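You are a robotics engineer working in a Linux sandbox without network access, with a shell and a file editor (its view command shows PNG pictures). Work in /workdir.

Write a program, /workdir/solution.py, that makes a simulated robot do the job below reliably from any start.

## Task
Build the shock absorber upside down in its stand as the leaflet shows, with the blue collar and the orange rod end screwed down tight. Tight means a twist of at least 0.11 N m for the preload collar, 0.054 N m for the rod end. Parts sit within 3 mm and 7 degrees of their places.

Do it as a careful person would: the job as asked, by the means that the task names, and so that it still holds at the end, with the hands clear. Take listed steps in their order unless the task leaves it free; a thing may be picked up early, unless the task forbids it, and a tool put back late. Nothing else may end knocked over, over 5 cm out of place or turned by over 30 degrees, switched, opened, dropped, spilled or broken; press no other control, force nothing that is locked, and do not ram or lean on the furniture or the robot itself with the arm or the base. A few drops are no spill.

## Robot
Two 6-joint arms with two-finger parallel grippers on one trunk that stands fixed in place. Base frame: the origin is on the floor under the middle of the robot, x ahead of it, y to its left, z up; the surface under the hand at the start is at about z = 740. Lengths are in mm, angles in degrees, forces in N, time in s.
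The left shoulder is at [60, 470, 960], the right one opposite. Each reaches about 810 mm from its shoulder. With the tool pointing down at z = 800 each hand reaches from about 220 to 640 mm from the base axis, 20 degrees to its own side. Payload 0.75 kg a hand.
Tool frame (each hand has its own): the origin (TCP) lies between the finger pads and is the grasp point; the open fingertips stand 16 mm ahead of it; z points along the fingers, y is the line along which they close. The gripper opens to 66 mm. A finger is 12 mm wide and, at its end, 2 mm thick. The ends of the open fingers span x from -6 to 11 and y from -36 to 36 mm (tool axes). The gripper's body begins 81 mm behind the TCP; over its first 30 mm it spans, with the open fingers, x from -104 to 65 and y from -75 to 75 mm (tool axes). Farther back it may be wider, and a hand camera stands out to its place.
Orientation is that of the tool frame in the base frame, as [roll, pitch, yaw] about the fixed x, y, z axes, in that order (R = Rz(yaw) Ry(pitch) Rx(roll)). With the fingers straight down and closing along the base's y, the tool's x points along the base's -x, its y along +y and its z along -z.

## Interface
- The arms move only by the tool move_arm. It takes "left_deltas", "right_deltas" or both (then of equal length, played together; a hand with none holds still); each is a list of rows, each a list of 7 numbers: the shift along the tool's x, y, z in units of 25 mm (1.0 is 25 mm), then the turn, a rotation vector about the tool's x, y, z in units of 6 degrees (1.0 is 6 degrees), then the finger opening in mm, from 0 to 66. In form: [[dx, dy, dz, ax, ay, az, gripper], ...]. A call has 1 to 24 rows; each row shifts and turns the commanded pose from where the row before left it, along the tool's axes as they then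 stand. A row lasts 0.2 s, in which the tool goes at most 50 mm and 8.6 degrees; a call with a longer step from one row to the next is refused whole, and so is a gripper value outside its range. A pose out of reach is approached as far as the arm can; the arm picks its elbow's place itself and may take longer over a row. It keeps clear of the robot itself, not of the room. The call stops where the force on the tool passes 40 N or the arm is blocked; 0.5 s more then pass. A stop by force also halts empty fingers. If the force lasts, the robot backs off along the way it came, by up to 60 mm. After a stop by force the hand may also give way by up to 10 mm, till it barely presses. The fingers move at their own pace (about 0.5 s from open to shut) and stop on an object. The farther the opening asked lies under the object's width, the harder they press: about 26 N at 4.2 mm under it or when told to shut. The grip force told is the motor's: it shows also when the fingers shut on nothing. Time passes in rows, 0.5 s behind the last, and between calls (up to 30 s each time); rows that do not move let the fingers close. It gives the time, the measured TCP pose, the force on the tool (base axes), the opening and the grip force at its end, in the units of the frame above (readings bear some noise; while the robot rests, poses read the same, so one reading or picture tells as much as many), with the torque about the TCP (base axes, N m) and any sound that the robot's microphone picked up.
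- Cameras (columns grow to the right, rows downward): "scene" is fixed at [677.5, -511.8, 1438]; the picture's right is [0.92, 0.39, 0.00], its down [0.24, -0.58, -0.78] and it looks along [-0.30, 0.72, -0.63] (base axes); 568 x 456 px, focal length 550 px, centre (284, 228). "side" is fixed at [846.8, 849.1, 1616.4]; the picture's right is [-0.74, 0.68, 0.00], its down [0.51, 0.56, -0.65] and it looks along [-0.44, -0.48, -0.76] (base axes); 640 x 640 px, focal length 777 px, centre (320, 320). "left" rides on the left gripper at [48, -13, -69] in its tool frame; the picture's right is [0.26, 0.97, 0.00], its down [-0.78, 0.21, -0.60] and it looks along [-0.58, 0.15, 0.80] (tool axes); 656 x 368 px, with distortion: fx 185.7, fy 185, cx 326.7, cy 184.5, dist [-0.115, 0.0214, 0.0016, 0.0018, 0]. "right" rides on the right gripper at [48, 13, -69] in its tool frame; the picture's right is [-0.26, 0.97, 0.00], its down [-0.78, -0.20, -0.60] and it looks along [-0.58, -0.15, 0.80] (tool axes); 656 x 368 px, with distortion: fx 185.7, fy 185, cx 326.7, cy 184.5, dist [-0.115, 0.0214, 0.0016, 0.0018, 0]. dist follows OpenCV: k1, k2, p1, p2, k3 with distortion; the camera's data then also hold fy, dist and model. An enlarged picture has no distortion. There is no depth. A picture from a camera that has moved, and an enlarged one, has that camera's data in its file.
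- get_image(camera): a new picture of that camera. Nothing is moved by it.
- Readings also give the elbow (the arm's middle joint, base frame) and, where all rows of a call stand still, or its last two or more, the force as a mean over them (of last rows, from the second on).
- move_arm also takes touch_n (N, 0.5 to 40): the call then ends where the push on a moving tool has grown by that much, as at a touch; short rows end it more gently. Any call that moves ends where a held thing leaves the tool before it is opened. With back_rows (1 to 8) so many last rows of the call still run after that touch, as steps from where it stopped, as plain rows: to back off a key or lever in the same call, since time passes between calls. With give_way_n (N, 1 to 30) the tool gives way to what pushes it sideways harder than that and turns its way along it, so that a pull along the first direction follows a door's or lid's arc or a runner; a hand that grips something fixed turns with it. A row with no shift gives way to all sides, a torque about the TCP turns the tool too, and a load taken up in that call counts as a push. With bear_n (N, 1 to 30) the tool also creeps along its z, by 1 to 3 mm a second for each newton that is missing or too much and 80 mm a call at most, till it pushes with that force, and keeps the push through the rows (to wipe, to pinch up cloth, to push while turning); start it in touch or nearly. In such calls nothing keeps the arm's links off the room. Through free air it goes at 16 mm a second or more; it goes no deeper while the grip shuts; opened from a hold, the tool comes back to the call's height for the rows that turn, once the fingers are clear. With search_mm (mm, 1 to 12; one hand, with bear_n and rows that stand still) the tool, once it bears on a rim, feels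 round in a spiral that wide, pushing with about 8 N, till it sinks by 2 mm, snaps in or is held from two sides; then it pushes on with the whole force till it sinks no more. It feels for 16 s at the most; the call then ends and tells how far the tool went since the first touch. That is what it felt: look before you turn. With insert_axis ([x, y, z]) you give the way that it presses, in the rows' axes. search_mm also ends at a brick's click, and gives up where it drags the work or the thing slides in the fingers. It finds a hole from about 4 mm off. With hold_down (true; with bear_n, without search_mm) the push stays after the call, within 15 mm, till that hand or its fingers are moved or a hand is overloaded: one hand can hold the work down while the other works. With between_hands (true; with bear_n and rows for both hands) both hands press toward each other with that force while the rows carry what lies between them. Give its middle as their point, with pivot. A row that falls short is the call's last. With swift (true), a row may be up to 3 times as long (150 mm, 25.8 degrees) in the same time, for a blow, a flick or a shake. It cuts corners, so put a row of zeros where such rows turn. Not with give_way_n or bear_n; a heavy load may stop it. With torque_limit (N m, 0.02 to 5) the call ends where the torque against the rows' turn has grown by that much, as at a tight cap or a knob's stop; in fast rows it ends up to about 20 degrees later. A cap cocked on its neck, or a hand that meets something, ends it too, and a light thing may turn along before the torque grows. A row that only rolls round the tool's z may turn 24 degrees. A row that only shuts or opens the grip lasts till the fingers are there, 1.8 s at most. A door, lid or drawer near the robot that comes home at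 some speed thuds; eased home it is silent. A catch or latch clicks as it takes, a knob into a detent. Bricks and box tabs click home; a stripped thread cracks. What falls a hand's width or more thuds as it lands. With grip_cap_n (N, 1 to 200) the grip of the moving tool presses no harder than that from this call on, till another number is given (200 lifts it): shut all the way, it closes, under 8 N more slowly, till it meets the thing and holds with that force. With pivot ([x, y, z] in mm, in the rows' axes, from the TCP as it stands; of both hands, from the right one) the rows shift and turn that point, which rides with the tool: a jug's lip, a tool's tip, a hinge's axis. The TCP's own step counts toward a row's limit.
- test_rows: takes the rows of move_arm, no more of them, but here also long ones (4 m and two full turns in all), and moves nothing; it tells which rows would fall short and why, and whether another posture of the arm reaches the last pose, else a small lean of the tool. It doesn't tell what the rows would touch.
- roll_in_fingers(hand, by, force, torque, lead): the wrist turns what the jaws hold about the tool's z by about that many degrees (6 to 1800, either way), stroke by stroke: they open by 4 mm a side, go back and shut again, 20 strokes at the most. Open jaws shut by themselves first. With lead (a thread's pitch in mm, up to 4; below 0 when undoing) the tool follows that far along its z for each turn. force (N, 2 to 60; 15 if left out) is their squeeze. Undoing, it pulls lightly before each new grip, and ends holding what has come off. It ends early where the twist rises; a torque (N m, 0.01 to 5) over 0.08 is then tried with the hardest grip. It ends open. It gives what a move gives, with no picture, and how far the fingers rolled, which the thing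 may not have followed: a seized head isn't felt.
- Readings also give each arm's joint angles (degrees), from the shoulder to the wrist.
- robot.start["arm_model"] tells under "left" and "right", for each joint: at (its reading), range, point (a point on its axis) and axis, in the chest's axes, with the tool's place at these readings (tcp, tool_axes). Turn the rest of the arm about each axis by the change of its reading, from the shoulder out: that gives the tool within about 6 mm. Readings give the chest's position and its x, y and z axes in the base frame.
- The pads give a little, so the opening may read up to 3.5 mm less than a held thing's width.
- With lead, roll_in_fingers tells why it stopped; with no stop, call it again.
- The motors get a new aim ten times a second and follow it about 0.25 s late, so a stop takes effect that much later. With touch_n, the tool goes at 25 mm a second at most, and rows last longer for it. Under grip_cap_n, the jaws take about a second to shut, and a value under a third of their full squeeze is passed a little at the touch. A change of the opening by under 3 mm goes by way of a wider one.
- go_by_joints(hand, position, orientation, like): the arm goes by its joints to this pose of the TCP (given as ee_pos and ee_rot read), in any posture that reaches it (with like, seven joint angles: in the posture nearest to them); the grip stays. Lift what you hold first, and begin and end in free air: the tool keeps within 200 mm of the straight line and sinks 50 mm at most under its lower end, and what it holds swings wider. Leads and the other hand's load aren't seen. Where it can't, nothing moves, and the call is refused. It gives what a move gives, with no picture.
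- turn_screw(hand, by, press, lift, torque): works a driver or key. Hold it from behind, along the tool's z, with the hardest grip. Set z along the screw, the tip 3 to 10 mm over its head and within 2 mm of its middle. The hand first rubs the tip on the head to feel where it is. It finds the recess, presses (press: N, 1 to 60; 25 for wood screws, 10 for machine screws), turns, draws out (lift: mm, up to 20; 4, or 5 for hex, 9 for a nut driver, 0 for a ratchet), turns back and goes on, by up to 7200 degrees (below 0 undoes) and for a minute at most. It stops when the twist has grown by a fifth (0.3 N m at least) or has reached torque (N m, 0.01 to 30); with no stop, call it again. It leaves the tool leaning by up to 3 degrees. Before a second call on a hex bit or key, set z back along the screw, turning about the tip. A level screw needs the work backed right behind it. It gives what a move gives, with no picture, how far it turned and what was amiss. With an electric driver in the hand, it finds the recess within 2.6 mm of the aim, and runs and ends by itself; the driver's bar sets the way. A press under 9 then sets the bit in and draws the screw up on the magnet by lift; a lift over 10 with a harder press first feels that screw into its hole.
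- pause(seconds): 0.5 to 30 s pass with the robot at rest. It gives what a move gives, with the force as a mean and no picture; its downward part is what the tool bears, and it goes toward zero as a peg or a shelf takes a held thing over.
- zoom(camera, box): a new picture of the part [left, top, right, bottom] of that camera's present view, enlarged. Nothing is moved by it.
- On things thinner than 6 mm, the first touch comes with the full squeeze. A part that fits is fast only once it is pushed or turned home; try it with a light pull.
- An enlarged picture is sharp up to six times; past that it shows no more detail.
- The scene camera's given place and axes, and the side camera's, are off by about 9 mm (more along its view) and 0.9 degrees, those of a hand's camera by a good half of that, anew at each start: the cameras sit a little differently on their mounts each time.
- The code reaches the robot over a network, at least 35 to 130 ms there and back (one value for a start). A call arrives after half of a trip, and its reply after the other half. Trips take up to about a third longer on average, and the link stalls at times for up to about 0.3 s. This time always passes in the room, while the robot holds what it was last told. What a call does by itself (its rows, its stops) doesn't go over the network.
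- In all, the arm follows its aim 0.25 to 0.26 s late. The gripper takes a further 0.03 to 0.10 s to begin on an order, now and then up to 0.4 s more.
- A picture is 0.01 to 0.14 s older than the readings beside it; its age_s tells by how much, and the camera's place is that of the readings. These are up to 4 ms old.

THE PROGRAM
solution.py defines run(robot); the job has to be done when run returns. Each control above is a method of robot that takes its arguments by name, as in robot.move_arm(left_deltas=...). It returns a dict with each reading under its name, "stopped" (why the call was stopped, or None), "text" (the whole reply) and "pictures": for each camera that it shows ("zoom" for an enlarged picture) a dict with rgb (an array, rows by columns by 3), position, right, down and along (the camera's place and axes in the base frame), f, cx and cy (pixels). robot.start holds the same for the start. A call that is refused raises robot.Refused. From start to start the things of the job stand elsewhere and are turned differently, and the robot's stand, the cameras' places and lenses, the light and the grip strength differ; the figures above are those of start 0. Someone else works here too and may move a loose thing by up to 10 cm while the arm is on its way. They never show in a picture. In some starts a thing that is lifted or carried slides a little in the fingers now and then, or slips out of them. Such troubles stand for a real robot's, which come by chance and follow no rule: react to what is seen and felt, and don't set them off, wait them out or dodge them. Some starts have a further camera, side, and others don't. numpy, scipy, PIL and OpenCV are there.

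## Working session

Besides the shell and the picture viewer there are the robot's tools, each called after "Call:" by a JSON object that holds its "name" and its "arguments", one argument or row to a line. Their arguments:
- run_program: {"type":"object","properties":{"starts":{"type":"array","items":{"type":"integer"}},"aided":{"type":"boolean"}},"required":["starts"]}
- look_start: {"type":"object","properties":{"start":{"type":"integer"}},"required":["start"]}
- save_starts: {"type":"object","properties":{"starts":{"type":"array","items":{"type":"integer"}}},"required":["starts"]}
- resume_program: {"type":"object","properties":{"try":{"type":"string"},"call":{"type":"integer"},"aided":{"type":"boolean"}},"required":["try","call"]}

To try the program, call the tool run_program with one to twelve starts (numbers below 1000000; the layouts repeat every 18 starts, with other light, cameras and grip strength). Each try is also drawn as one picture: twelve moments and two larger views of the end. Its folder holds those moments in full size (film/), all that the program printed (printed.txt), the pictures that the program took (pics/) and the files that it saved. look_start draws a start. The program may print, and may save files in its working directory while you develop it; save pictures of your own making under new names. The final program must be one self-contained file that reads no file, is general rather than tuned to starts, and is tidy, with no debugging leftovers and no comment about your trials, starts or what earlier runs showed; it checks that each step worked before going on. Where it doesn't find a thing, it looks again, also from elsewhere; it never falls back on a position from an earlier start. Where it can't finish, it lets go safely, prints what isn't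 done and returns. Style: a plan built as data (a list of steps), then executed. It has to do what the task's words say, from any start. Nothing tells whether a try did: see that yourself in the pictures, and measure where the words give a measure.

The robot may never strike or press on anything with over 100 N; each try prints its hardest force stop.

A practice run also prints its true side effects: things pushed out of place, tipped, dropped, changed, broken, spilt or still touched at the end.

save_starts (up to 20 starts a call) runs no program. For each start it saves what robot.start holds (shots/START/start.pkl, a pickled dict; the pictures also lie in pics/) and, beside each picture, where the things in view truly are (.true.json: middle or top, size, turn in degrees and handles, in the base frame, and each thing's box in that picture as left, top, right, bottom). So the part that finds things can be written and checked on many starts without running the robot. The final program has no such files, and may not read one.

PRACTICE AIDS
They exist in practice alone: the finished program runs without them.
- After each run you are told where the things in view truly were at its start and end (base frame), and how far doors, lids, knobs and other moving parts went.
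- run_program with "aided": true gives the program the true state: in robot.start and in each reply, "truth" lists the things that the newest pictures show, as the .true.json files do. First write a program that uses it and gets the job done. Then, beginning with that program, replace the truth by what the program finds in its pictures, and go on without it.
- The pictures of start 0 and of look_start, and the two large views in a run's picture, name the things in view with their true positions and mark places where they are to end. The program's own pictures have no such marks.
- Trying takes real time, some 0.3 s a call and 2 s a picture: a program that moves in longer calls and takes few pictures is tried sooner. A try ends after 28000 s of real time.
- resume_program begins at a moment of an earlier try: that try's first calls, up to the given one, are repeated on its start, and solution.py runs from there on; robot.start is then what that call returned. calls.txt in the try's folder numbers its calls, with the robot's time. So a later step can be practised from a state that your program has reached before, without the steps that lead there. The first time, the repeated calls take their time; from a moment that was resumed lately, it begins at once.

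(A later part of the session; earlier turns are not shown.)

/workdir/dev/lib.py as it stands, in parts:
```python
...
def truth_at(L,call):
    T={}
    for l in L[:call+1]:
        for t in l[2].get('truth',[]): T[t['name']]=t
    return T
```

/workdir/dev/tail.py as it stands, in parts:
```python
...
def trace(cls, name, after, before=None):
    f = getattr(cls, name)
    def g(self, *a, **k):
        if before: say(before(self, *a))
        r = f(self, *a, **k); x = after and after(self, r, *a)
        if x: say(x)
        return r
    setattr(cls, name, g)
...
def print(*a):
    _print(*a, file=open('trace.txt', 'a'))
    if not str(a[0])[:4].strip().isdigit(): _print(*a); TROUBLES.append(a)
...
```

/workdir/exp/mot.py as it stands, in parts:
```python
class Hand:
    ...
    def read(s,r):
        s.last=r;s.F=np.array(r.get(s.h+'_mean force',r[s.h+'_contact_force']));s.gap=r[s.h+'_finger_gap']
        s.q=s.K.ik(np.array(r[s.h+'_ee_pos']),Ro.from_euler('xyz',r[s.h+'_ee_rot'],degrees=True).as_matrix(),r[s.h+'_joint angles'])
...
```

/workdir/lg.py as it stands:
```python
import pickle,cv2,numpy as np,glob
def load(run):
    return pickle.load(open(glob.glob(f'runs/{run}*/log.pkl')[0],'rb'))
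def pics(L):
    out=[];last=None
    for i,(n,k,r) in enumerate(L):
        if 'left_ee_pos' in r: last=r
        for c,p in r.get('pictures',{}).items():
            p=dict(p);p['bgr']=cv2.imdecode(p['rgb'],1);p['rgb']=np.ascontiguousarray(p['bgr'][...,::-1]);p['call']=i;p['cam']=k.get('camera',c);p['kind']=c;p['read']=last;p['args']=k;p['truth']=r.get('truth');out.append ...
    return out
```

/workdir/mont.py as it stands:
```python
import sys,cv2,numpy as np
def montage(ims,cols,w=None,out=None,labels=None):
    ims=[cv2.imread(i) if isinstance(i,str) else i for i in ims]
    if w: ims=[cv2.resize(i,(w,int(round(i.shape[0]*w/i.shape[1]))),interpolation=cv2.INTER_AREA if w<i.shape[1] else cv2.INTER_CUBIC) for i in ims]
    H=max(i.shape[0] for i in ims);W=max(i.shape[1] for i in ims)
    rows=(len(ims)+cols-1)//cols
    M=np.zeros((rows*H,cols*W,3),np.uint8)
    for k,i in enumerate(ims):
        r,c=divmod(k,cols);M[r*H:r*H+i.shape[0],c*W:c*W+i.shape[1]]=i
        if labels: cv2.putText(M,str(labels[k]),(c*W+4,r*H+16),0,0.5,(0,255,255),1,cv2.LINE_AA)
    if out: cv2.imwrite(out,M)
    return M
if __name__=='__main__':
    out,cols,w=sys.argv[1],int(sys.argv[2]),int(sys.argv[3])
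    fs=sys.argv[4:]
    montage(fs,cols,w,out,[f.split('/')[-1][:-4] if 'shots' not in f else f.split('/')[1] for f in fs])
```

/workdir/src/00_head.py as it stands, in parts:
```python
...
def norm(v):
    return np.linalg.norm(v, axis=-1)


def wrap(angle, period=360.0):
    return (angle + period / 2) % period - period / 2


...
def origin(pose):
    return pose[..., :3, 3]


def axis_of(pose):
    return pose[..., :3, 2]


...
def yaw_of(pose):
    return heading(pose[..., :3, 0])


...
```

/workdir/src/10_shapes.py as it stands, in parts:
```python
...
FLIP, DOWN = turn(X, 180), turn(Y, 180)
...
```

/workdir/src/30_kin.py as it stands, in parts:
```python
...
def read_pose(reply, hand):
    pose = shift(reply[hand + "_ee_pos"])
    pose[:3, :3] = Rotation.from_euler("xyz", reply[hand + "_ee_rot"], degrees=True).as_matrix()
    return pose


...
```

```bash
cd /workdir/dev; export OMP_NUM_THREADS=1 OPENBLAS_NUM_THREADS=1; cat > tw.py <<'E'
from lib import *
def show(run,a,b,name='preload collar'):
    L=pickle.load(open(f'/workdir/runs/{run}/log.pkl','rb'))
    for c in range(a,b+1):
        n,k,r=L[c];T={t['name']:t for t in r.get('truth',[])}
        s=f'{c} {n[:4]}'
        if 'left_ee_pos' in r:
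            P=read_pose(r,'left');s+=f" p{origin(P).round(1)} yaw {yaw_of(P):.1f} tw {-np.dot(r['left_ft_torque'],axis_of(P)):.2f} F{r['left_contact_force']} gap {r['left_finger_gap']} g{r['left_grasp_force']}"
        for m in (name,'shock body','shock stand'):
            if m in T: s+=f" |{T[m]['centre'] if m==name else ''} y{T[m]['yaw']} t{T[m]['tilt']}"
        print(s)
show(sys.argv[1],int(sys.argv[2]),int(sys.argv[3]),*sys.argv[4:])
E
python tw.py 035_start160 200 210; python tw.py 035_start160 266 330
```

```text
200 move p[381.9 125.  868.7] yaw 123.5 tw 0.01 F[0.0, -0.5, 1.3] gap 30.7 g24.1 |[382.0, 127.0, 855.0] y-6.0 t1 | y-15.0 t0 | y166.0 t0
201 move p[379.8 126.5 859.7] yaw 123.5 tw -0.05 F[1.2, -1.0, 1.5] gap 30.7 g24.0 |[380.0, 128.0, 846.0] y-6.0 t0 | y-15.0 t0 | y166.0 t0
202 move p[380.2 126.5 850.1] yaw 123.6 tw -0.02 F[0.4, -0.3, 2.6] gap 30.7 g24.4 |[380.0, 128.0, 836.0] y-6.0 t0 | y-15.0 t0 | y166.0 t0
203 move p[380.4 125.4 838.4] yaw 123.7 tw 0.02 F[1.8, -1.9, 1.3] gap 30.7 g23.4 |[380.0, 127.0, 825.0] y-6.0 t0 | y-15.0 t0 | y166.0 t0
204 move p[380.3 125.3 829.1] yaw 123.8 tw 0.04 F[0.4, -1.3, 2.2] gap 30.7 g24.1 |[380.0, 127.0, 815.0] y-6.0 t0 | y-15.0 t0 | y166.0 t0
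205 move p[380.9 126.2 818.5] yaw 124.1 tw -0.02 F[-1.0, 1.7, 1.9] gap 30.7 g23.7 |[380.0, 128.0, 805.0] y-6.0 t0 | y-14.0 t0 | y166.0 t0
206 move p[380.7 126.3 808.1] yaw 124.2 tw 0.01 F[0.6, -0.7, 2.2] gap 30.7 g23.6 |[380.0, 128.0, 794.0] y-6.0 t0 | y-14.0 t0 | y166.0 t0
207 move p[381.  126.4 801.9] yaw 124.2 tw -0.05 F[-1.5, 2.2, 5.5] gap 30.7 g23.8 |[380.0, 128.0, 788.0] y-7.0 t1 | y-15.0 t1 | y166.0 t0
208 move p[381.  126.4 801.8] yaw 124.2 tw 0.06 F[3.1, -4.4, 3.2] gap 30.7 g23.7 |[380.0, 128.0, 788.0] y-7.0 t1 | y-15.0 t1 | y166.0 t0
209 zoom |[380.0, 128.0, 788.0] y-7.0 t1 | y-15.0 t1 | y166.0 t0
210 move p[381.  126.5 801.9] yaw 124.2 tw -0.02 F[3.3, -3.5, 0.2] gap 30.7 g23.9 |[380.0, 128.0, 788.0] y-7.0 t1 | y-15.0 t1 | y166.0 t0
266 move p[381.  128.2 802.5] yaw -79.9 tw -0.02 F[0.2, -0.2, -0.1] gap 31.0 g24.3 |[381.0, 126.0, 786.0] y160.0 t1 | y-16.0 t1 | y165.0 t0
267 move p[381.5 127.5 802.6] yaw -79.7 tw 0.01 F[-4.4, 3.6, 6.9] gap 31.0 g24.1 |[382.0, 125.0, 786.0] y160.0 t2 | y-16.0 t2 | y165.0 t0
268 move p[381.6 127.8 801.7] yaw 170.8 tw 0.06 F[-7.3, 7.6, 4.6] gap 31.0 g24.1 |[382.0, 125.0, 785.0] y52.0 t1 | y-15.0 t1 | y165.0 t0
269 move p[383.8 127.5 798.2] yaw 170.4 tw 0.01 F[-6.3, 6.0, 9.4] gap 30.4 g24.0 |[383.0, 125.0, 785.0] y60.0 t1 | y-15.0 t1 | y165.0 t0
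270 move p[384.5 127.5 795.8] yaw 170.3 tw -0.00 F[-4.0, 6.6, 13.0] gap 30.7 g24.6 |[383.0, 125.0, 785.0] y61.0 t1 | y-15.0 t1 | y165.0 t0
271 move p[385.9 127.5 793.2] yaw 170.3 tw -0.01 F[-7.3, 8.7, 15.5] gap 30.4 g24.4 |[383.0, 125.0, 785.0] y61.0 t1 | y-15.0 t1 | y165.0 t0
272 move p[385.9 126.9 792.4] yaw 162.9 tw 0.04 F[-7.2, 8.8, 13.7] gap 30.1 g24.0 |[383.0, 125.0, 785.0] y54.0 t1 | y-15.0 t1 | y165.0 t0
273 move p[385.8 126.4 792.3] yaw 154.8 tw 0.01 F[-3.3, 4.9, 11.8] gap 30.1 g23.6 |[383.0, 125.0, 785.0] y46.0 t1 | y-15.0 t1 | y165.0 t0
274 zoom |[383.0, 125.0, 785.0] y46.0 t1 | y-15.0 t1 | y165.0 t0
275 move p[386.5 125.9 791.6] yaw 154.6 tw 0.02 F[-4.5, 6.0, 14.0] gap 30.1 g24.0 |[383.0, 125.0, 785.0] y46.0 t2 | y-15.0 t2 | y165.0 t0
276 move p[386.4 125.3 791.1] yaw 146.9 tw 0.00 F[-3.4, 3.8, 13.4] gap 30.1 g23.6 |[383.0, 125.0, 785.0] y38.0 t2 | y-15.0 t2 | y165.0 t0
277 move p[385.9 124.8 791.1] yaw 139.2 tw 0.05 F[-3.3, 3.7, 15.9] gap 30.1 g23.7 |[383.0, 125.0, 785.0] y30.0 t2 | y-15.0 t2 | y165.0 t0
278 move p[385.4 124.3 791.1] yaw 131.0 tw 0.03 F[-4.8, 3.9, 15.4] gap 30.1 g24.0 |[383.0, 125.0, 785.0] y22.0 t2 | y-15.0 t2 | y165.0 t0
279 zoom |[383.0, 125.0, 785.0] y22.0 t2 | y-15.0 t2 | y165.0 t0
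280 move p[385.  124.7 791.4] yaw 130.6 tw -0.00 F[1.9, -3.6, 0.1] gap 30.1 g24.0 |[382.0, 125.0, 785.0] y22.0 t3 | y-16.0 t3 | y165.0 t0
281 move p[383.7 125.8 791.1] yaw 130.6 tw 0.02 F[1.4, -0.5, -0.2] gap 46.2 g0.1 |[382.0, 125.0, 785.0] y22.0 t2 | y-16.0 t2 | y165.0 t0
282 move p[383.9 126.3 790.9] yaw -79.7 tw -0.03 F[4.6, -4.6, 0.6] gap 46.2 g0.1 |[382.0, 126.0, 785.0] y25.0 t1 | y-13.0 t1 | y165.0 t0
283 zoom |[382.0, 126.0, 785.0] y25.0 t1 | y-13.0 t1 | y165.0 t0
284 zoom |[382.0, 126.0, 785.0] y25.0 t1 | y-13.0 t1 | y165.0 t0
285 move p[382.3 127.5 800.9] yaw -79.2 tw -0.08 F[5.7, -5.4, -5.2] gap 46.2 g0.1 |[382.0, 126.0, 785.0] y25.0 t0 | y-13.0 t0 | y165.0 t0
286 move p[381.9 128.  801.1] yaw -79.0 tw -0.02 F[2.5, -3.2, 0.2] gap 30.1 g23.6 |[382.0, 126.0, 785.0] y25.0 t0 | y-15.0 t0 | y165.0 t0
287 move p[382.  127.6 801.2] yaw -79.0 tw -0.05 F[1.2, -1.6, -0.3] gap 30.1 g23.9 |[382.0, 126.0, 785.0] y25.0 t0 | y-15.0 t0 | y165.0 t0
288 move p[382.8 126.8 801. ] yaw -79.1 tw 0.01 F[-1.5, 1.5, 3.8] gap 30.1 g24.3 |[383.0, 125.0, 785.0] y24.0 t1 | y-15.0 t1 | y165.0 t0
289 move p[382.9 126.6 800.8] yaw -79.1 tw 0.03 F[-2.3, 4.3, 8.4] gap 30.1 g23.9 |[383.0, 125.0, 785.0] y24.0 t1 | y-15.0 t1 | y165.0 t0
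290 move p[383.  126.6 800.8] yaw -79.1 tw -0.01 F[-3.2, 3.1, 8.1] gap 30.1 g23.8 |[383.0, 125.0, 785.0] y24.0 t2 | y-15.0 t1 | y165.0 t0
291 move p[383.2 125.6 799.5] yaw -79.1 tw -0.00 F[-5.3, 5.0, 11.0] gap 30.1 g24.1 |[383.0, 125.0, 785.0] y24.0 t2 | y-15.0 t2 | y165.0 t0
292 move p[383.6 124.4 796.4] yaw -79.1 tw 0.02 F[-5.4, 4.3, 12.3] gap 30.4 g23.5 |[383.0, 125.0, 785.0] y24.0 t2 | y-15.0 t2 | y165.0 t0
293 move p[383.6 123.4 794.2] yaw -79.2 tw 0.00 F[-3.6, 4.0, 11.6] gap 30.1 g23.8 |[383.0, 125.0, 785.0] y24.0 t2 | y-15.0 t2 | y165.0 t0
294 move p[383.8 122.9 790.9] yaw -79.2 tw -0.01 F[-5.6, 5.5, 14.3] gap 30.1 g24.4 |[383.0, 125.0, 785.0] y24.0 t1 | y-15.0 t1 | y165.0 t0
295 move p[383.3 122.5 790.8] yaw -85.9 tw 0.11 F[-4.8, 5.2, 16.9] gap 30.1 g24.1 |[383.0, 125.0, 785.0] y18.0 t2 | y-15.0 t2 | y165.0 t0
296 move p[382.4 121.6 790.9] yaw -93.4 tw 0.23 F[-5.4, 4.6, 18.3] gap 29.4 g23.6 |[383.0, 125.0, 785.0] y14.0 t2 | y-16.0 t2 | y165.0 t0
297 zoom |[383.0, 125.0, 785.0] y14.0 t2 | y-16.0 t2 | y165.0 t0
298 move p[382.  121.7 790.9] yaw -96.7 tw 0.22 F[-6.5, 5.6, 17.0] gap 29.4 g24.3 |[383.0, 125.0, 785.0] y11.0 t2 | y-16.0 t2 | y165.0 t0
299 zoom |[383.0, 125.0, 785.0] y11.0 t2 | y-17.0 t2 | y165.0 t0
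300 move p[381.7 121.9 790.9] yaw -99.4 tw 0.24 F[-7.9, 7.9, 15.6] gap 29.4 g24.7 |[383.0, 125.0, 785.0] y8.0 t2 | y-17.0 t2 | y165.0 t0
301 zoom |[383.0, 125.0, 785.0] y8.0 t2 | y-17.0 t2 | y165.0 t0
302 move p[381.5 121.9 790.8] yaw -101.9 tw 0.33 F[-6.4, 3.8, 19.6] gap 29.4 g24.5 |[383.0, 125.0, 785.0] y6.0 t2 | y-18.0 t2 | y165.0 t0
303 zoom |[383.0, 125.0, 785.0] y6.0 t2 | y-18.0 t2 | y165.0 t0
304 move p[381.2 121.8 791. ] yaw -102.3 tw 0.25 F[1.6, -4.5, 3.3] gap 29.4 g24.0 |[382.0, 125.0, 785.0] y5.0 t2 | y-18.0 t2 | y165.0 t0
305 move p[381.  121.9 791.1] yaw -102.7 tw 0.22 F[1.7, -3.2, 0.9] gap 29.4 g23.8 |[382.0, 125.0, 785.0] y5.0 t2 | y-18.0 t2 | y165.0 t0
306 move p[383.  124.9 791.2] yaw -103.6 tw 0.02 F[1.8, -1.7, -1.5] gap 46.5 g0.1 |[383.0, 125.0, 785.0] y6.0 t1 | y-17.0 t1 | y165.0 t0
307 move p[382.6 126.8 791.2] yaw -82.4 tw 0.01 F[-0.9, 0.8, -0.6] gap 46.5 g0.1 |[383.0, 126.0, 785.0] y6.0 t0 | y-17.0 t0 | y165.0 t0
308 zoom |[383.0, 126.0, 785.0] y6.0 t0 | y-17.0 t0 | y165.0 t0
309 zoom |[383.0, 126.0, 785.0] y6.0 t0 | y-17.0 t0 | y165.0 t0
310 move p[382.1 128.4 799.6] yaw -82.1 tw 0.02 F[0.9, -0.9, -3.4] gap 46.5 g0.1 |[383.0, 126.0, 785.0] y6.0 t0 | y-17.0 t0 | y165.0 t0
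311 move p[382.5 128.2 800.1] yaw -82.1 tw 0.01 F[-0.2, 1.3, 0.5] gap 31.0 g23.6 |[383.0, 126.0, 785.0] y6.0 t0 | y-17.0 t0 | y165.0 t0
312 move p[382.8 127.7 800.1] yaw -82.0 tw 0.02 F[0.5, 0.4, 0.8] gap 31.0 g24.0 |[383.0, 125.0, 786.0] y7.0 t1 | y-17.0 t1 | y165.0 t0
313 move p[383.1 126.6 800.2] yaw -82.0 tw 0.01 F[-4.8, 4.8, 4.7] gap 31.0 g23.9 |[383.0, 124.0, 786.0] y8.0 t4 | y-16.0 t4 | y165.0 t0
314 move p[383.5 124.6 799.3] yaw -82.3 tw -0.06 F[-6.6, 6.7, 11.0] gap 31.0 g24.2 |[383.0, 123.0, 786.0] y9.0 t6 | y-15.0 t5 | y165.0 t0
315 move p[383.5 122.8 798.7] yaw -82.4 tw -0.00 F[-7.5, 7.8, 13.5] gap 30.4 g22.6 |[383.0, 123.0, 786.0] y11.0 t6 | y-15.0 t6 | y165.0 t0
316 move p[383.3 121.  798.4] yaw -89.2 tw 0.06 F[-4.5, 5.0, 12.4] gap 30.4 g22.1 |[383.0, 123.0, 786.0] y12.0 t6 | y-15.0 t6 | y165.0 t0
317 move p[383.1 120.5 795.8] yaw -89.9 tw 0.01 F[-5.1, 5.3, 12.2] gap 30.4 g22.2 |[383.0, 123.0, 786.0] y12.0 t5 | y-15.0 t5 | y165.0 t0
318 move p[383.  119.9 794.1] yaw -90.1 tw -0.00 F[-4.2, 2.8, 12.5] gap 30.1 g22.0 |[383.0, 123.0, 786.0] y12.0 t5 | y-15.0 t5 | y165.0 t0
319 move p[383.4 119.6 793.6] yaw -90.1 tw 0.07 F[-5.9, 5.4, 15.6] gap 29.8 g20.6 |[384.0, 124.0, 785.0] y14.0 t4 | y-14.0 t4 | y165.0 t0
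320 move p[382.2 118.9 791.3] yaw -97.7 tw 0.07 F[-7.4, 5.0, 14.9] gap 29.1 g19.6 |[383.0, 124.0, 786.0] y10.0 t4 | y-15.0 t4 | y165.0 t0
321 zoom |[383.0, 124.0, 786.0] y10.0 t4 | y-15.0 t4 | y165.0 t0
322 move p[379.9 116.4 790.9] yaw -105.9 tw 0.08 F[-10.4, 7.8, 15.3] gap 27.0 g23.2 |[383.0, 123.0, 786.0] y12.0 t5 | y-15.0 t5 | y165.0 t0
323 move p[378.9 116.2 791.1] yaw -112.3 tw 0.31 F[-11.4, 7.1, 18.5] gap 26.7 g23.1 |[383.0, 123.0, 786.0] y8.0 t6 | y-16.0 t6 | y165.0 t0
324 zoom |[383.0, 123.0, 786.0] y8.0 t6 | y-16.0 t6 | y165.0 t0
325 move p[377.9 115.9 791.1] yaw -115.4 tw 0.30 F[-9.7, 5.9, 16.8] gap 26.4 g22.4 |[383.0, 123.0, 786.0] y6.0 t6 | y-16.0 t6 | y165.0 t0
326 move p[378.  116.4 791.3] yaw -116.6 tw 0.19 F[-3.7, 0.6, 0.9] gap 26.4 g22.4 |[383.0, 123.0, 786.0] y5.0 t6 | y-17.0 t6 | y164.0 t0
327 move p[385.  122.8 791.2] yaw -117.0 tw 0.02 F[3.4, -3.8, 1.1] gap 46.5 g0.0 |[385.0, 124.0, 786.0] y6.0 t4 | y-16.0 t4 | y164.0 t0
328 move p[383.4 122.9 917.6] yaw -118.1 tw 0.03 F[0.2, -1.2, -4.5] gap 46.5 g0.1 |[384.0, 125.0, 785.0] y6.0 t0 | y-16.0 t0 | y164.0 t0
329 move p[367.3  -7.5 892.1] yaw 165.3 tw 0.03 F[-5.2, 7.8, -1.2] gap 28.5 g0.1 |[384.0, 125.0, 785.0] y6.0 t0 | y-16.0 t0 | y164.0 t0
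330 move p[353.5 -45.8 852.4] yaw 143.1 tw 0.01 F[0.8, 2.2, 0.9] gap 28.5 g0.0 |[384.0, 125.0, 785.0] y6.0 t0 | y-16.0 t0 | y164.0 t0
```

```bash
cd /workdir/dev; export OMP_NUM_THREADS=1 OPENBLAS_NUM_THREADS=1; python tw.py 035_start160 210 236 | cut -c1-150; python tw.py 035_start179 238 259 | cut -c1-150 | awk 'NR%2'; python tw.py 035_start179 316 352 | cut -c1-150 | grep move
```

```text
210 move p[381.  126.5 801.9] yaw 124.2 tw -0.02 F[3.3, -3.5, 0.2] gap 30.7 g23.9 |[380.0, 128.0, 788.0] y-7.0 t1 | y-15.0 t1 | y166.0 t0
211 move p[379.3 128.2 800.6] yaw 124.1 tw 0.04 F[3.4, -4.3, -1.2] gap 50.8 g0.1 |[380.0, 128.0, 788.0] y-6.0 t0 | y-14.0 t0 | y166.0 t0
212 move p[381.  122.8 830.1] yaw 123.8 tw 0.00 F[1.0, -1.5, -3.3] gap 50.8 g0.0 |[380.0, 128.0, 788.0] y-6.0 t0 | y-14.0 t0 | y166.0 t0
213 move p[379.5 123.3 917.9] yaw 123.1 tw 0.01 F[-0.3, -0.7, -4.1] gap 50.8 g0.1 |[380.0, 128.0, 788.0] y-6.0 t0 | y-14.0 t0 | y166.0 t0
214 move p[392.8 112.2 922.6] yaw 128.4 tw -0.02 F[5.5, -7.0, 0.5] gap 50.8 g0.0 |[380.0, 128.0, 788.0] y-6.0 t0 | y-14.0 t0 | y166.0 t0
215 zoom |[380.0, 128.0, 788.0] y-6.0 t0 | y-14.0 t0 | y166.0 t0
216 zoom |[380.0, 128.0, 788.0] y-6.0 t0 | y-14.0 t0 | y166.0 t0
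217 move p[380.8 127.5 916.1] yaw -92.9 tw -0.02 F[6.2, -6.6, -0.6] gap 45.6 g0.0 |[380.0, 128.0, 788.0] y-6.0 t0 | y-14.0 t0 | y166.0 t0
218 move p[378.9 129.3 916.8] yaw -81.3 tw -0.02 F[4.6, -5.8, -0.7] gap 45.6 g0.1 |[380.0, 128.0, 788.0] y-6.0 t0 | y-14.0 t0 | y166.0 t0
219 zoom |[380.0, 128.0, 788.0] y-6.0 t0 | y-14.0 t0 | y166.0 t0
220 move p[380.3 127.1 816.9] yaw -80.4 tw 0.02 F[1.8, -0.2, 2.8] gap 45.6 g0.1 |[380.0, 128.0, 788.0] y-6.0 t0 | y-14.0 t0 | y166.0 t0
221 move p[378.4 129.1 813.7] yaw -80.6 tw 0.02 F[-4.4, 5.5, 1.3] gap 45.6 g0.1 |[380.0, 128.0, 788.0] y-6.0 t0 | y-14.0 t0 | y166.0 t0
222 zoom |[380.0, 128.0, 788.0] y-6.0 t0 | y-14.0 t0 | y166.0 t0
223 zoom |[380.0, 128.0, 788.0] y-6.0 t0 | y-14.0 t0 | y166.0 t0
224 move p[381.6 131.6 804.2] yaw -80.4 tw -0.04 F[0.4, -1.1, 2.8] gap 45.6 g0.0 |[380.0, 128.0, 788.0] y-6.0 t0 | y-14.0 t0 | y166.0 t0
225 move p[381.4 131.8 803.9] yaw -80.4 tw -0.03 F[-0.7, 0.0, 1.1] gap 45.6 g0.0 |[380.0, 128.0, 788.0] y-6.0 t0 | y-14.0 t0 | y166.0 t0
226 move p[379.5 129.  802.7] yaw -80.3 tw 0.05 F[1.1, -0.5, 1.3] gap 45.6 g0.1 |[380.0, 128.0, 788.0] y-6.0 t0 | y-14.0 t0 | y166.0 t0
227 move p[379.4 129.8 802.1] yaw -80.3 tw 0.08 F[-0.7, 0.3, 2.4] gap 45.6 g0.1 |[380.0, 128.0, 788.0] y-6.0 t0 | y-14.0 t0 | y166.0 t0
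228 move p[379.1 133.3 800.9] yaw -80.2 tw -0.02 F[5.7, -6.4, -2.6] gap 45.6 g0.1 |[380.0, 128.0, 788.0] y-6.0 t0 | y-14.0 t0 | y166.0 t0
229 move p[379.8 132.4 802.6] yaw -80.1 tw 0.01 F[1.8, -1.4, -3.3] gap 45.6 g0.1 |[380.0, 128.0, 788.0] y-6.0 t0 | y-14.0 t0 | y166.0 t0
230 move p[380.5 128.9 804.4] yaw -80.1 tw 0.01 F[-1.8, 1.1, -2.0] gap 45.6 g0.1 |[380.0, 128.0, 788.0] y-6.0 t0 | y-14.0 t0 | y166.0 t0
231 move p[380.9 128.9 804.7] yaw -80.2 tw -0.05 F[2.3, -2.7, -3.2] gap 45.6 g0.0 |[380.0, 128.0, 788.0] y-6.0 t0 | y-14.0 t0 | y166.0 t0
232 move p[381.  129.  804.9] yaw -80.3 tw -0.02 F[3.2, -3.6, 0.7] gap 30.1 g23.9 |[381.0, 128.0, 788.0] y-7.0 t0 | y-15.0 t0 | y166.0 t0
233 move p[381.  128.4 804.9] yaw -80.2 tw -0.01 F[1.9, -1.4, 0.7] gap 30.1 g24.2 |[381.0, 127.0, 788.0] y-7.0 t0 | y-15.0 t0 | y166.0 t0
234 move p[381.1 127.8 804.6] yaw -80.2 tw 0.00 F[-3.3, 3.2, 6.8] gap 30.1 g24.4 |[381.0, 126.0, 788.0] y-7.0 t1 | y-15.0 t1 | y166.0 t0
235 move p[380.6 128.9 803.8] yaw 170.1 tw 0.01 F[-3.7, 3.6, 7.6] gap 30.1 g24.0 |[382.0, 126.0, 788.0] y-117.0 t2 | y-15.0 t2 | y166.0 t0
236 move p[380.8 129.1 803.5] yaw 60.6 tw 0.03 F[-4.0, 4.3, 3.3] gap 30.1 g23.9 |[381.0, 126.0, 788.0] y133.0 t3 | y-15.0 t3 | y166.0 t0
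238 move p[369.8 206.  803.9] yaw 133.2 tw 0.00 F[0.0, -0.7, 2.3] gap 30.3 g20.8 |[362.0, 200.0, 788.0] y-89.0 t0 | y13.0 t0 | y-167.0 t0
240 move p[369.6 206.1 804. ] yaw 133.2 tw 0.00 F[0.2, -0.1, -0.3] gap 50.3 g0.2 |[362.0, 200.0, 788.0] y-89.0 t0 | y13.0 t0 | y-167.0 t0
242 move p[371.7 201.6 919. ] yaw 133.4 tw -0.05 F[0.5, -0.1, -2.3] gap 50.3 g0.0 |[362.0, 200.0, 788.0] y-89.0 t0 | y13.0 t0 | y-167.0 t0
244 zoom |[362.0, 200.0, 788.0] y-89.0 t0 | y13.0 t0 | y-167.0 t0
246 move p[368.  209.8 917.6] yaw -96.7 tw 0.04 F[5.2, -4.9, -1.2] gap 46.3 g0.0 |[362.0, 200.0, 788.0] y-89.0 t0 | y13.0 t0 | y-167.0 t0
248 zoom |[362.0, 200.0, 788.0] y-89.0 t0 | y13.0 t0 | y-167.0 t0
250 move p[363.9 208.8 812.1] yaw -97.0 tw 0.03 F[-0.1, 0.3, 3.1] gap 46.3 g0.0 |[362.0, 200.0, 788.0] y-89.0 t0 | y13.0 t0 | y-167.0 t0
252 zoom |[362.0, 200.0, 788.0] y-89.0 t0 | y13.0 t0 | y-167.0 t0
254 move p[368.  209.9 799.7] yaw -97.0 tw 0.05 F[4.6, -3.2, -2.9] gap 46.3 g0.0 |[362.0, 200.0, 788.0] y-89.0 t0 | y13.0 t0 | y-167.0 t0
256 move p[365.6 208.7 802.4] yaw -97.2 tw -0.02 F[1.4, -1.8, -1.0] gap 30.6 g20.7 |[362.0, 201.0, 788.0] y-89.0 t1 | y13.0 t1 | y-167.0 t0
258 move p[366.  207.5 802. ] yaw -97.3 tw -0.03 F[-2.1, 1.6, 9.0] gap 30.3 g21.0 |[362.0, 200.0, 788.0] y-87.0 t1 | y14.0 t1 | y-167.0 t0
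316 move p[367.2 206.6 797.7] yaw -97.1 tw 0.05 F[-5.4, 3.6, 10.7] gap 30.9 g20.9 |[363.0, 199.0, 785.0] y-73.0 t1 | y12.0 t1 | y-167.0 t0
317 move p[366.8 204.7 794.6] yaw -97.3 tw 0.03 F[-4.4, 3.2, 12.9] gap 30.6 g20.8 |[363.0, 199.0, 785.0] y-73.0 t1 | y12.0 t1 | y-167.0 t0
318 move p[366.4 202.8 792.4] yaw -97.6 tw 0.02 F[-5.1, 2.2, 12.6] gap 29.6 g20.7 |[363.0, 199.0, 785.0] y-71.0 t0 | y13.0 t0 | y-167.0 t0
319 move p[366.4 202.5 792.1] yaw -97.7 tw -0.04 F[-5.1, 2.7, 16.3] gap 29.5 g21.3 |[363.0, 199.0, 785.0] y-71.0 t1 | y13.0 t1 | y-167.0 t0
320 move p[365.  200.5 791.3] yaw -104.8 tw 0.06 F[-7.6, 2.6, 16.4] gap 28.5 g21.3 |[363.0, 199.0, 785.0] y-72.0 t2 | y13.0 t2 | y-167.0 t0
321 move p[363.7 199.3 791.3] yaw -112.0 tw 0.23 F[-8.1, 3.2, 17.6] gap 28.2 g20.1 |[363.0, 199.0, 785.0] y-76.0 t3 | y12.0 t3 | y-167.0 t0
323 move p[363.  198.6 791.2] yaw -115.3 tw 0.22 F[-9.9, 3.3, 19.3] gap 27.8 g21.4 |[363.0, 198.0, 785.0] y-77.0 t4 | y12.0 t4 | y-167.0 t0
325 move p[362.6 198.7 791.2] yaw -117.8 tw 0.25 F[-11.4, 3.9, 19.2] gap 27.8 g21.0 |[363.0, 198.0, 785.0] y-79.0 t4 | y11.0 t4 | y-167.0 t0
327 move p[362.2 199.3 791.3] yaw -120.6 tw 0.31 F[-10.8, 3.4, 19.0] gap 27.8 g21.0 |[363.0, 198.0, 785.0] y-82.0 t4 | y11.0 t4 | y-167.0 t0
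329 move p[362.2 201.4 791.9] yaw -122.6 tw 0.09 F[-3.6, 0.3, 0.3] gap 27.8 g20.5 |[364.0, 200.0, 786.0] y-84.0 t5 | y9.0 t5 | y-170.0 t0
330 move p[366.6 206.4 791.9] yaw -122.4 tw 0.06 F[2.4, -0.9, -0.8] gap 45.8 g0.1 |[364.0, 202.0, 785.0] y-84.0 t0 | y10.0 t0 | y-170.0 t0
331 move p[366.9 207.2 792.1] yaw -90.6 tw -0.00 F[-0.1, -0.1, -0.3] gap 45.8 g0.0 |[364.0, 202.0, 785.0] y-84.0 t0 | y10.0 t0 | y-170.0 t0
334 move p[367.3 209.3 799.5] yaw -90.5 tw 0.02 F[5.4, -5.1, -3.9] gap 45.8 g0.1 |[364.0, 202.0, 785.0] y-84.0 t0 | y10.0 t0 | y-170.0 t0
335 move p[367.6 212.6 799.7] yaw -90.1 tw -0.00 F[3.6, -1.9, -3.3] gap 45.8 g0.1 |[364.0, 202.0, 785.0] y-84.0 t0 | y10.0 t0 | y-170.0 t0
336 move p[367.5 212.7 800. ] yaw -90.1 tw -0.02 F[0.3, 0.5, -3.1] gap 45.8 g0.1 |[364.0, 202.0, 785.0] y-84.0 t0 | y10.0 t0 | y-170.0 t0
337 move p[368.1 210.5 800.1] yaw -90.2 tw 0.02 F[3.6, -2.6, -1.5] gap 45.8 g0.2 |[364.0, 202.0, 785.0] y-84.0 t0 | y10.0 t0 | y-170.0 t0
338 move p[368.6 209.3 798.8] yaw -91.1 tw -0.01 F[-4.4, 4.1, 1.4] gap 45.8 g0.1 |[364.0, 202.0, 785.0] y-84.0 t0 | y10.0 t0 | y-170.0 t0
339 move p[367.5 210.6 799.5] yaw -91.0 tw -0.02 F[-4.2, 2.8, 1.1] gap 45.8 g0.1 |[364.0, 202.0, 785.0] y-84.0 t0 | y10.0 t0 | y-170.0 t0
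340 move p[367.7 210.5 799.4] yaw -91.0 tw 0.00 F[-3.6, 3.1, 1.6] gap 30.8 g21.4 |[364.0, 202.0, 785.0] y-84.0 t0 | y10.0 t0 | y-170.0 t0
341 move p[367.8 210.5 799.4] yaw -91.0 tw 0.01 F[-5.1, 4.1, 8.0] gap 30.8 g21.1 |[364.0, 202.0, 785.0] y-84.0 t0 | y10.0 t0 | y-170.0 t0
342 move p[367.8 210.5 799.3] yaw -91.0 tw 0.04 F[-4.3, 3.3, 6.3] gap 30.8 g21.4 |[364.0, 202.0, 785.0] y-84.0 t0 | y10.0 t0 | y-170.0 t0
343 move p[367.8 209.3 795.8] yaw -91.5 tw -0.11 F[-5.2, 2.8, 11.4] gap 30.7 g21.2 |[364.0, 202.0, 785.0] y-82.0 t0 | y11.0 t0 | y-170.0 t0
344 move p[367.7 208.1 792. ] yaw -91.7 tw -0.14 F[-6.1, 2.4, 11.6] gap 30.4 g21.1 |[364.0, 202.0, 785.0] y-82.0 t0 | y11.0 t0 | y-170.0 t0
345 move p[367.8 207.  790.2] yaw -91.6 tw -0.12 F[-6.4, 3.0, 14.2] gap 30.3 g20.7 |[364.0, 202.0, 785.0] y-82.0 t1 | y12.0 t1 | y-170.0 t0
346 move p[367.3 206.4 789. ] yaw -98.0 tw 0.12 F[-6.1, 2.7, 15.6] gap 30.2 g21.2 |[364.0, 201.0, 785.0] y-85.0 t2 | y8.0 t2 | y-170.0 t0
347 move p[366.8 205.3 788.8] yaw -105.1 tw 0.23 F[-6.4, 2.7, 15.8] gap 30.2 g20.8 |[364.0, 201.0, 785.0] y-86.0 t2 | y7.0 t2 | y-170.0 t0
349 move p[366.5 205.1 788.8] yaw -107.7 tw 0.33 F[-7.1, 3.1, 16.1] gap 30.2 g20.8 |[364.0, 201.0, 785.0] y-87.0 t3 | y7.0 t3 | y-170.0 t0
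351 move p[365.9 204.3 788.7] yaw -110.8 tw 0.31 F[-6.2, 2.0, 16.9] gap 29.6 g20.9 |[364.0, 201.0, 785.0] y-88.0 t3 | y7.0 t3 | y-170.0 t0
352 move p[365.4 205.1 789. ] yaw -111.7 tw 0.21 F[3.0, -4.8, 0.0] gap 29.6 g20.9 |[364.0, 202.0, 785.0] y-88.0 t3 | y6.0 t3 | y-171.0 t0
```

```bash
cd /workdir/dev; export OMP_NUM_THREADS=1 OPENBLAS_NUM_THREADS=1; cat > tw2.py <<'E'
from lib import *
D={'preload collar':[],'rod end':[]}
for d in sorted(glob.glob('/workdir/runs/02[89]_*')+glob.glob('/workdir/runs/03[0345]_*')):
    try: tr=open(d+'/trace.txt').read().split('\n');L=pickle.load(open(d+'/log.pkl','rb'))
    except Exception: continue
    if any('FAKE FLIP' in l for l in tr): continue
    for n in D:
        i=[k for k,l in enumerate(tr) if 'leave '+n in l]
        if not i: continue
        j=[l for l in tr[i[-1]:] if 'wind True' in l]
        if not j: continue
        ref=float(tr[i[-1]].split('rel ')[1].split()[0]);c0=int(tr[i[-1]][:4]);c1=int(j[0][:4]);tot=1080 if n[0]=='p' else 2160
        last=ref;prev=None
        for c in range(c0,c1+1):
            nm,k,r=L[c];T={t['name']:t for t in r.get('truth',[])}
            if n not in T or 'shock body' not in T: continue
            rel=T[n]['yaw']-T['shock body']['yaw'];st=wrap(rel-last);tot+=st;last=rel
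            if 'left_deltas' in k and sum(x[5] for x in k['left_deltas'])>.3 and r['left_grasp_force']>5:
                P=read_pose(r,'left');D[n].append((tot,-np.dot(r['left_ft_torque'],axis_of(P)),st,r['left_contact_force'][2]))
for n,d in D.items():
    d=np.array(d);print(n,len(d))
    e=[-3,1.5,4.5,7.5,10.5,13.5,16.5,19.5,22.5,25.5,28.5,31.5,35,40,45,50,60,80,120]
    for a,b in zip(e,e[1:]):
        m=(d[:,0]>a)&(d[:,0]<=b)&(d[:,2]<-1.5)
        if m.any(): print(f'  {a}..{b} n{m.sum()}',np.percentile(d[m,1],[10,50,90]).round(3).tolist(),'push',np.median(d[m,3]))
E
python tw2.py
```

```text
preload collar 1568
  -3..1.5 n57 [0.179, 0.234, 0.311] push 15.3
  1.5..4.5 n63 [0.191, 0.223, 0.278] push 14.7
  4.5..7.5 n60 [0.177, 0.221, 0.272] push 14.95
  7.5..10.5 n65 [0.145, 0.191, 0.236] push 14.8
  10.5..13.5 n49 [0.122, 0.167, 0.212] push 15.0
  13.5..16.5 n43 [0.085, 0.132, 0.191] push 14.6
  16.5..19.5 n39 [0.07, 0.122, 0.19] push 15.1
  19.5..22.5 n31 [0.048, 0.089, 0.149] push 14.7
  22.5..25.5 n20 [0.029, 0.06, 0.113] push 14.7
  25.5..28.5 n30 [0.004, 0.052, 0.091] push 14.8
  28.5..31.5 n22 [-0.016, 0.032, 0.074] push 13.55
  31.5..35 n35 [0.001, 0.038, 0.076] push 14.5
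  35..40 n33 [-0.015, 0.017, 0.074] push 14.7
  40..45 n42 [-0.002, 0.037, 0.076] push 14.7
  45..50 n40 [-0.017, 0.035, 0.065] push 13.85
  50..60 n53 [-0.019, 0.032, 0.067] push 6.3
  60..80 n13 [-0.008, 0.048, 0.056] push 4.1
  80..120 n19 [-0.003, 0.034, 0.07] push 4.8
rod end 2003
  -3..1.5 n66 [0.114, 0.162, 0.284] push 7.9
  1.5..4.5 n60 [0.084, 0.113, 0.155] push 7.9
  4.5..7.5 n46 [0.09, 0.125, 0.155] push 7.75
  7.5..10.5 n40 [0.071, 0.115, 0.134] push 8.1
  10.5..13.5 n45 [0.063, 0.095, 0.12] push 7.6
  13.5..16.5 n23 [0.061, 0.089, 0.114] push 6.7
  16.5..19.5 n35 [0.033, 0.062, 0.089] push 7.2
  19.5..22.5 n25 [0.038, 0.061, 0.08] push 7.6
  22.5..25.5 n18 [0.005, 0.046, 0.082] push 7.0
  25.5..28.5 n34 [-0.001, 0.028, 0.06] push 6.95
  28.5..31.5 n10 [-0.011, 0.01, 0.046] push 7.75
  31.5..35 n40 [-0.009, 0.019, 0.046] push 7.6
  35..40 n26 [0.003, 0.023, 0.052] push 7.199999999999999
  40..45 n51 [-0.007, 0.023, 0.047] push 6.7
  45..50 n26 [-0.016, 0.009, 0.055] push 5.7
  50..60 n40 [-0.012, 0.019, 0.052] push 3.2
  60..80 n6 [-0.004, 0.009, 0.019] push 5.55
  80..120 n13 [0.01, 0.025, 0.041] push 4.0
```

```bash
cd /workdir/dev; export OMP_NUM_THREADS=1 OPENBLAS_NUM_THREADS=1; cat > tw3.py <<'E'
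from lib import *
rows=[]
for d in sorted(sum([glob.glob(f'/workdir/runs/{b}_*') for b in sys.argv[2:]],[])):
    try: tr=open(d+'/trace.txt').read().split('\n');L=pickle.load(open(d+'/log.pkl','rb'))
    except Exception: continue
    if any('FAKE FLIP' in l for l in tr): continue
    n={'c':'preload collar','r':'rod end'}[sys.argv[1]]
    i=[k for k,l in enumerate(tr) if 'leave '+n in l]
    if not i: continue
    j=[l for l in tr[i[-1]:] if 'wind True' in l]
    if not j: continue
    ref=float(tr[i[-1]].split('rel ')[1].split()[0]);c0=int(tr[i[-1]][:4]);c1=int(j[0][:4])
    g=[int(l[:4]) for l in tr[i[-1]:] if 'grip left 0' in l and int(l[:4])<c1]
    drop=[];tilt=0;side=0
    for a,b in zip(g,g[1:]+[c1+1]):
        R=[L[c][2] for c in range(a,b) if 'left_ee_pos' in L[c][2] and L[c][2]['left_grasp_force']>5]
        p=np.array([r['left_ee_pos'] for r in R]);drop.append(round(p[0,2]-p[:,2].min()));side=max(side,norm(p[:,:2]-p[0,:2]).max())
        tilt=max([tilt]+[t['tilt'] for r in R for t in r['truth'] if t['name']=='shock body'])
    T0,T=truth_at(L,c0),truth_at(L,c1+3)
    rows.append((L[g[0]][2]['left_grasp_force'],f"{d[-12:]} short {wrap(T[n]['yaw']-T['shock body']['yaw']-ref):.0f} tilt {tilt} side {side:.0f} drop {drop} stand {norm(np.array(T['shock stand']['centre'])-T0['shock stand']['centre']):.0f}mm {wrap(T['shock stand']['yaw']-T0['shock stand']['yaw']):.0f} dist {norm(np.array(T['shock stand']['centre'][:2])-[60,470]):.0f} "+' '.join(j[0].split()[-2:])))
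for g,s in sorted(rows): print(f'{g:.0f}',s)
E
python tw3.py c 028 029 030 033 034 035
```

```text
20 029_start108 short 4 tilt 5 side 9 drop [2, 2, 0, 10, 5] stand 2mm -4 dist 375 -133:0.27/20 -129:0.27/20
20 028_start108 short 0 tilt 5 side 9 drop [1, 0, 1, 5, 8, 11, 10, 11] stand 19mm -15 dist 357 -134:0.28/16 -131:0.30/16
21 035_start179 short 7 tilt 5 side 10 drop [2, 1, 1, 6, 8, 11] stand 4mm -5 dist 404 -114:0.33/16 -110:0.31/17
21 033_start163 short 0 tilt 9 side 9 drop [3, 2, 2, 10, 11, 4] stand 6mm -10 dist 573 -143:0.14/15 -138:0.50/13
21 028_start116 short 0 tilt 9 side 20 drop [1, 1, 2, 4, 11, 10] stand 3mm -3 dist 449 -134:0.30/19 -132:0.51/17
21 033_start147 short -1 tilt 4 side 8 drop [2, 1, 1, 1, 7, 10] stand 0mm -2 dist 474 -96:0.20/18 -94:0.37/19
22 035_start180 short 1 tilt 2 side 7 drop [1, 1, 1, 10, 7, 11] stand 11mm -7 dist 363 -144:0.24/17 -142:0.28/15
22 035_start154 short 0 tilt 2 side 2 drop [0, 1, 1, 4] stand 1mm -4 dist 430 27:0.33/15 30:0.36/14
22 028_start119 short 1 tilt 1 side 4 drop [1, 1, 1, 1, 7] stand 1mm -3 dist 455 32:0.32/9 35:0.34/13
23 030_start127 short 0 tilt 2 side 3 drop [1, 1, 1, 3] stand 1mm -3 dist 569 -20:0.35/16 -17:0.40/14
24 030_start134 short 1 tilt 1 side 2 drop [1, 1, 1, 3] stand 1mm -4 dist 448 47:0.29/13 49:0.44/17
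24 035_start160 short 14 tilt 6 side 13 drop [2, 1, 1, 11, 10, 9] stand 3mm -2 dist 473 -111:0.31/18 -108:0.30/17
24 030_start128 short 0 tilt 1 side 2 drop [1, 1, 1, 1, 3] stand 1mm -2 dist 507 21:0.20/18 23:0.39/18
24 033_start158 short 0 tilt 3 side 6 drop [1, 2, 0, 1, 3] stand 6mm -4 dist 508 16:0.24/17 18:0.44/14
24 035_start174 short 4 tilt 7 side 11 drop [1, 1, 2, 9, 4, 6] stand 4mm -3 dist 493 -128:0.23/16 -126:0.23/17
25 033_start151 short 1 tilt 7 side 8 drop [1, 2, 1, 11, 5, 9] stand 2mm -2 dist 477 -132:0.28/15 -129:0.34/16
25 030_start137 short -1 tilt 3 side 5 drop [2, 1, 1, 2, 3] stand 2mm -3 dist 457 16:0.29/14 19:0.28/12
25 035_start165 short -1 tilt 2 side 3 drop [1, 2, 1, 0, 4, 4] stand 2mm -3 dist 477 -85:0.36/15 -82:0.32/13
25 028_start121 short 0 tilt 6 side 10 drop [2, 1, 2, 7, 8, 4] stand 7mm -7 dist 584 -139:0.35/16 -136:0.46/14
26 035_start167 short 0 tilt 1 side 2 drop [1, 1, 1, 2] stand 0mm -2 dist 540 30:0.29/14 32:0.35/12
27 035_start187 short 0 tilt 3 side 7 drop [1, 1, 1, 6, 4, 7, 5] stand 1mm -5 dist 475 -135:0.21/12 -133:0.26/11
27 029_start117 short 1 tilt 4 side 2 drop [2, 1, 1, 2] stand 5mm -5 dist 569 -34:0.30/13 -30:0.30/13
27 034_start176 short 0 tilt 5 side 4 drop [1, 1, 1, 1, 5, 2] stand 5mm -3 dist 507 -68:0.26/14 -66:0.38/13
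28 028_start118 short -1 tilt 1 side 2 drop [1, 1, 2, 4] stand 1mm -4 dist 430 24:0.34/12 27:0.40/10
28 034_start170 short 0 tilt 3 side 4 drop [1, 2, 2, 4, 3] stand 1mm -4 dist 448 -134:0.25/12 -131:0.30/12
28 028_start113 short 0 tilt 7 side 3 drop [1, 1, 1, 3] stand 7mm -10 dist 547 60:0.37/17 63:0.35/15
30 034_start175 short 2 tilt 4 side 9 drop [0, 2, 1, 9, 10, 6, 5] stand 3mm -5 dist 583 -151:0.27/11 -148:0.29/19
31 033_start149 short 1 tilt 3 side 4 drop [1, 1, 1, 2] stand 3mm -3 dist 543 43:0.33/16 46:0.32/17
31 034_start155 short -1 tilt 2 side 3 drop [0, 2, 1, 0, 2] stand 1mm -5 dist 455 72:0.32/14 74:0.45/13
31 030_start133 short 0 tilt 1 side 2 drop [1, 1, 1, 3] stand 1mm -3 dist 476 -31:0.32/12 -29:0.33/16
31 029_start115 short 0 tilt 1 side 5 drop [1, 1, 1, 3] stand 0mm -3 dist 475 -23:0.29/12 -20:0.38/16
32 029_start122 short 0 tilt 2 side 2 drop [1, 2, 1, 1, 4] stand 0mm -6 dist 497 37:0.34/14 40:0.38/14
32 028_start122 short 0 tilt 2 side 2 drop [1, 1, 1, 0, 5, 4] stand 1mm -4 dist 494 -84:0.33/13 -81:0.29/11
32 029_start105 short 0 tilt 1 side 2 drop [0, 1, 1, 2] stand 0mm -4 dist 505 5:0.32/14 7:0.42/13
33 033_start139 short 0 tilt 4 side 3 drop [1, 1, 1, 4] stand 4mm -5 dist 586 -37:0.28/18 -35:0.40/16
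33 033_start157 short -1 tilt 2 side 6 drop [1, 1, 1, 7, 0] stand 2mm -7 dist 583 -160:-0.00/-0 -155:0.36/10
33 033_start161 short 0 tilt 1 side 2 drop [1, 1, 1, 1, 2] stand 1mm -3 dist 408 -117:0.22/18 -114:0.24/12
33 028_start112 short 0 tilt 3 side 5 drop [1, 1, 1, 4, 3] stand 2mm -4 dist 525 -114:0.22/16 -112:0.40/18
33 030_start126 short 0 tilt 4 side 5 drop [1, 0, 1, 5, 8, 8] stand 4mm -9 dist 372 -125:0.30/10 -123:0.40/12
33 030_start130 short 0 tilt 2 side 3 drop [1, 2, 1, 2, 1] stand 4mm -6 dist 542 -104:0.32/14 -101:0.38/11
33 033_start153 short 0 tilt 1 side 2 drop [1, 1, 1, 1] stand 2mm -4 dist 567 -31:0.31/14 -28:0.33/12
33 /029_start96 short -1 tilt 1 side 4 drop [1, 1, 1, 2, 6, 2] stand 7mm -7 dist 431 -76:0.34/12 -73:0.30/13
33 028_start123 short 0 tilt 5 side 3 drop [1, 1, 1, 2] stand 4mm -7 dist 508 12:0.33/12 15:0.40/10
33 029_start120 short 1 tilt 1 side 3 drop [1, 1, 1, 3] stand 1mm -4 dist 488 5:0.32/14 8:0.39/14
33 030_start124 short 0 tilt 2 side 3 drop [1, 1, 1, 4, 6] stand 0mm -2 dist 470 -128:0.26/14 -126:0.25/14
33 033_start162 short 0 tilt 3 side 3 drop [2, 0, 1, 3] stand 1mm -5 dist 373 16:0.32/14 19:0.46/15
33 035_start168 short 0 tilt 2 side 2 drop [1, 1, 0, 0, 2] stand 1mm -4 dist 425 13:0.36/15 15:0.38/11
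33 029_start106 short 0 tilt 2 side 2 drop [1, 0, 1, 2] stand 2mm -4 dist 468 10:0.29/15 13:0.35/12
33 029_start111 short 0 tilt 1 side 6 drop [0, 1, 1, 2, 5, 6, 4] stand 7mm -3 dist 482 -98:0.30/17 -95:0.37/15
33 030_start131 short 0 tilt 2 side 2 drop [2, 1, 1, 2] stand 1mm -5 dist 541 48:0.33/14 50:0.40/15
33 030_start132 short 0 tilt 1 side 3 drop [1, 0, 1, 1, 2] stand 1mm -7 dist 424 -9:0.35/14 -7:0.38/14
33 034_start173 short 1 tilt 3 side 4 drop [0, 1, 1, 1, 5, 7] stand 2mm -6 dist 457 -77:0.21/6 -75:0.37/14
33 034_start181 short 1 tilt 1 side 3 drop [1, 1, 1, 2] stand 1mm -4 dist 569 -20:0.36/15 -17:0.42/15
33 029_start109 short 0 tilt 3 side 5 drop [1, 1, 1, 4, 2] stand 2mm -4 dist 571 -142:0.21/15 -140:0.34/10
33 030_start125 short 0 tilt 2 side 4 drop [0, 1, 1, 3, 3] stand 4mm -6 dist 411 -101:0.28/18 -99:0.37/15
33 034_start152 short -1 tilt 2 side 2 drop [1, 1, 1, 3, 4, 3] stand 3mm -4 dist 452 -128:0.30/14 -125:0.39/14
33 035_start166 short 1 tilt 2 side 7 drop [2, 1, 1, 2, 4, 2] stand 12mm -12 dist 550 -137:0.23/14 -134:0.30/12
33 035_start177 short 0 tilt 1 side 2 drop [1, 1, 1, 2] stand 0mm -4 dist 505 -19:0.37/17 -16:0.41/16
33 028_start114 short 1 tilt 2 side 2 drop [1, 1, 1, 1, 3] stand 0mm -5 dist 424 -16:0.36/11 -13:0.45/16
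33 030_start129 short 0 tilt 1 side 2 drop [1, 1, 1, 1, 2] stand 0mm -2 dist 474 -16:0.25/14 -13:0.34/14
33 035_start164 short 1 tilt 2 side 4 drop [1, 0, 2, 2, 3] stand 5mm -5 dist 513 31:0.34/14 33:0.29/10
34 029_start110 short 0 tilt 2 side 3 drop [1, 1, 1, 1, 2] stand 3mm -5 dist 511 25:0.32/18 28:0.41/14
34 033_start148 short 3 tilt 3 side 3 drop [1, 1, 1, 5, 3] stand 4mm -1 dist 548 -130:0.27/14 -127:0.25/14
```

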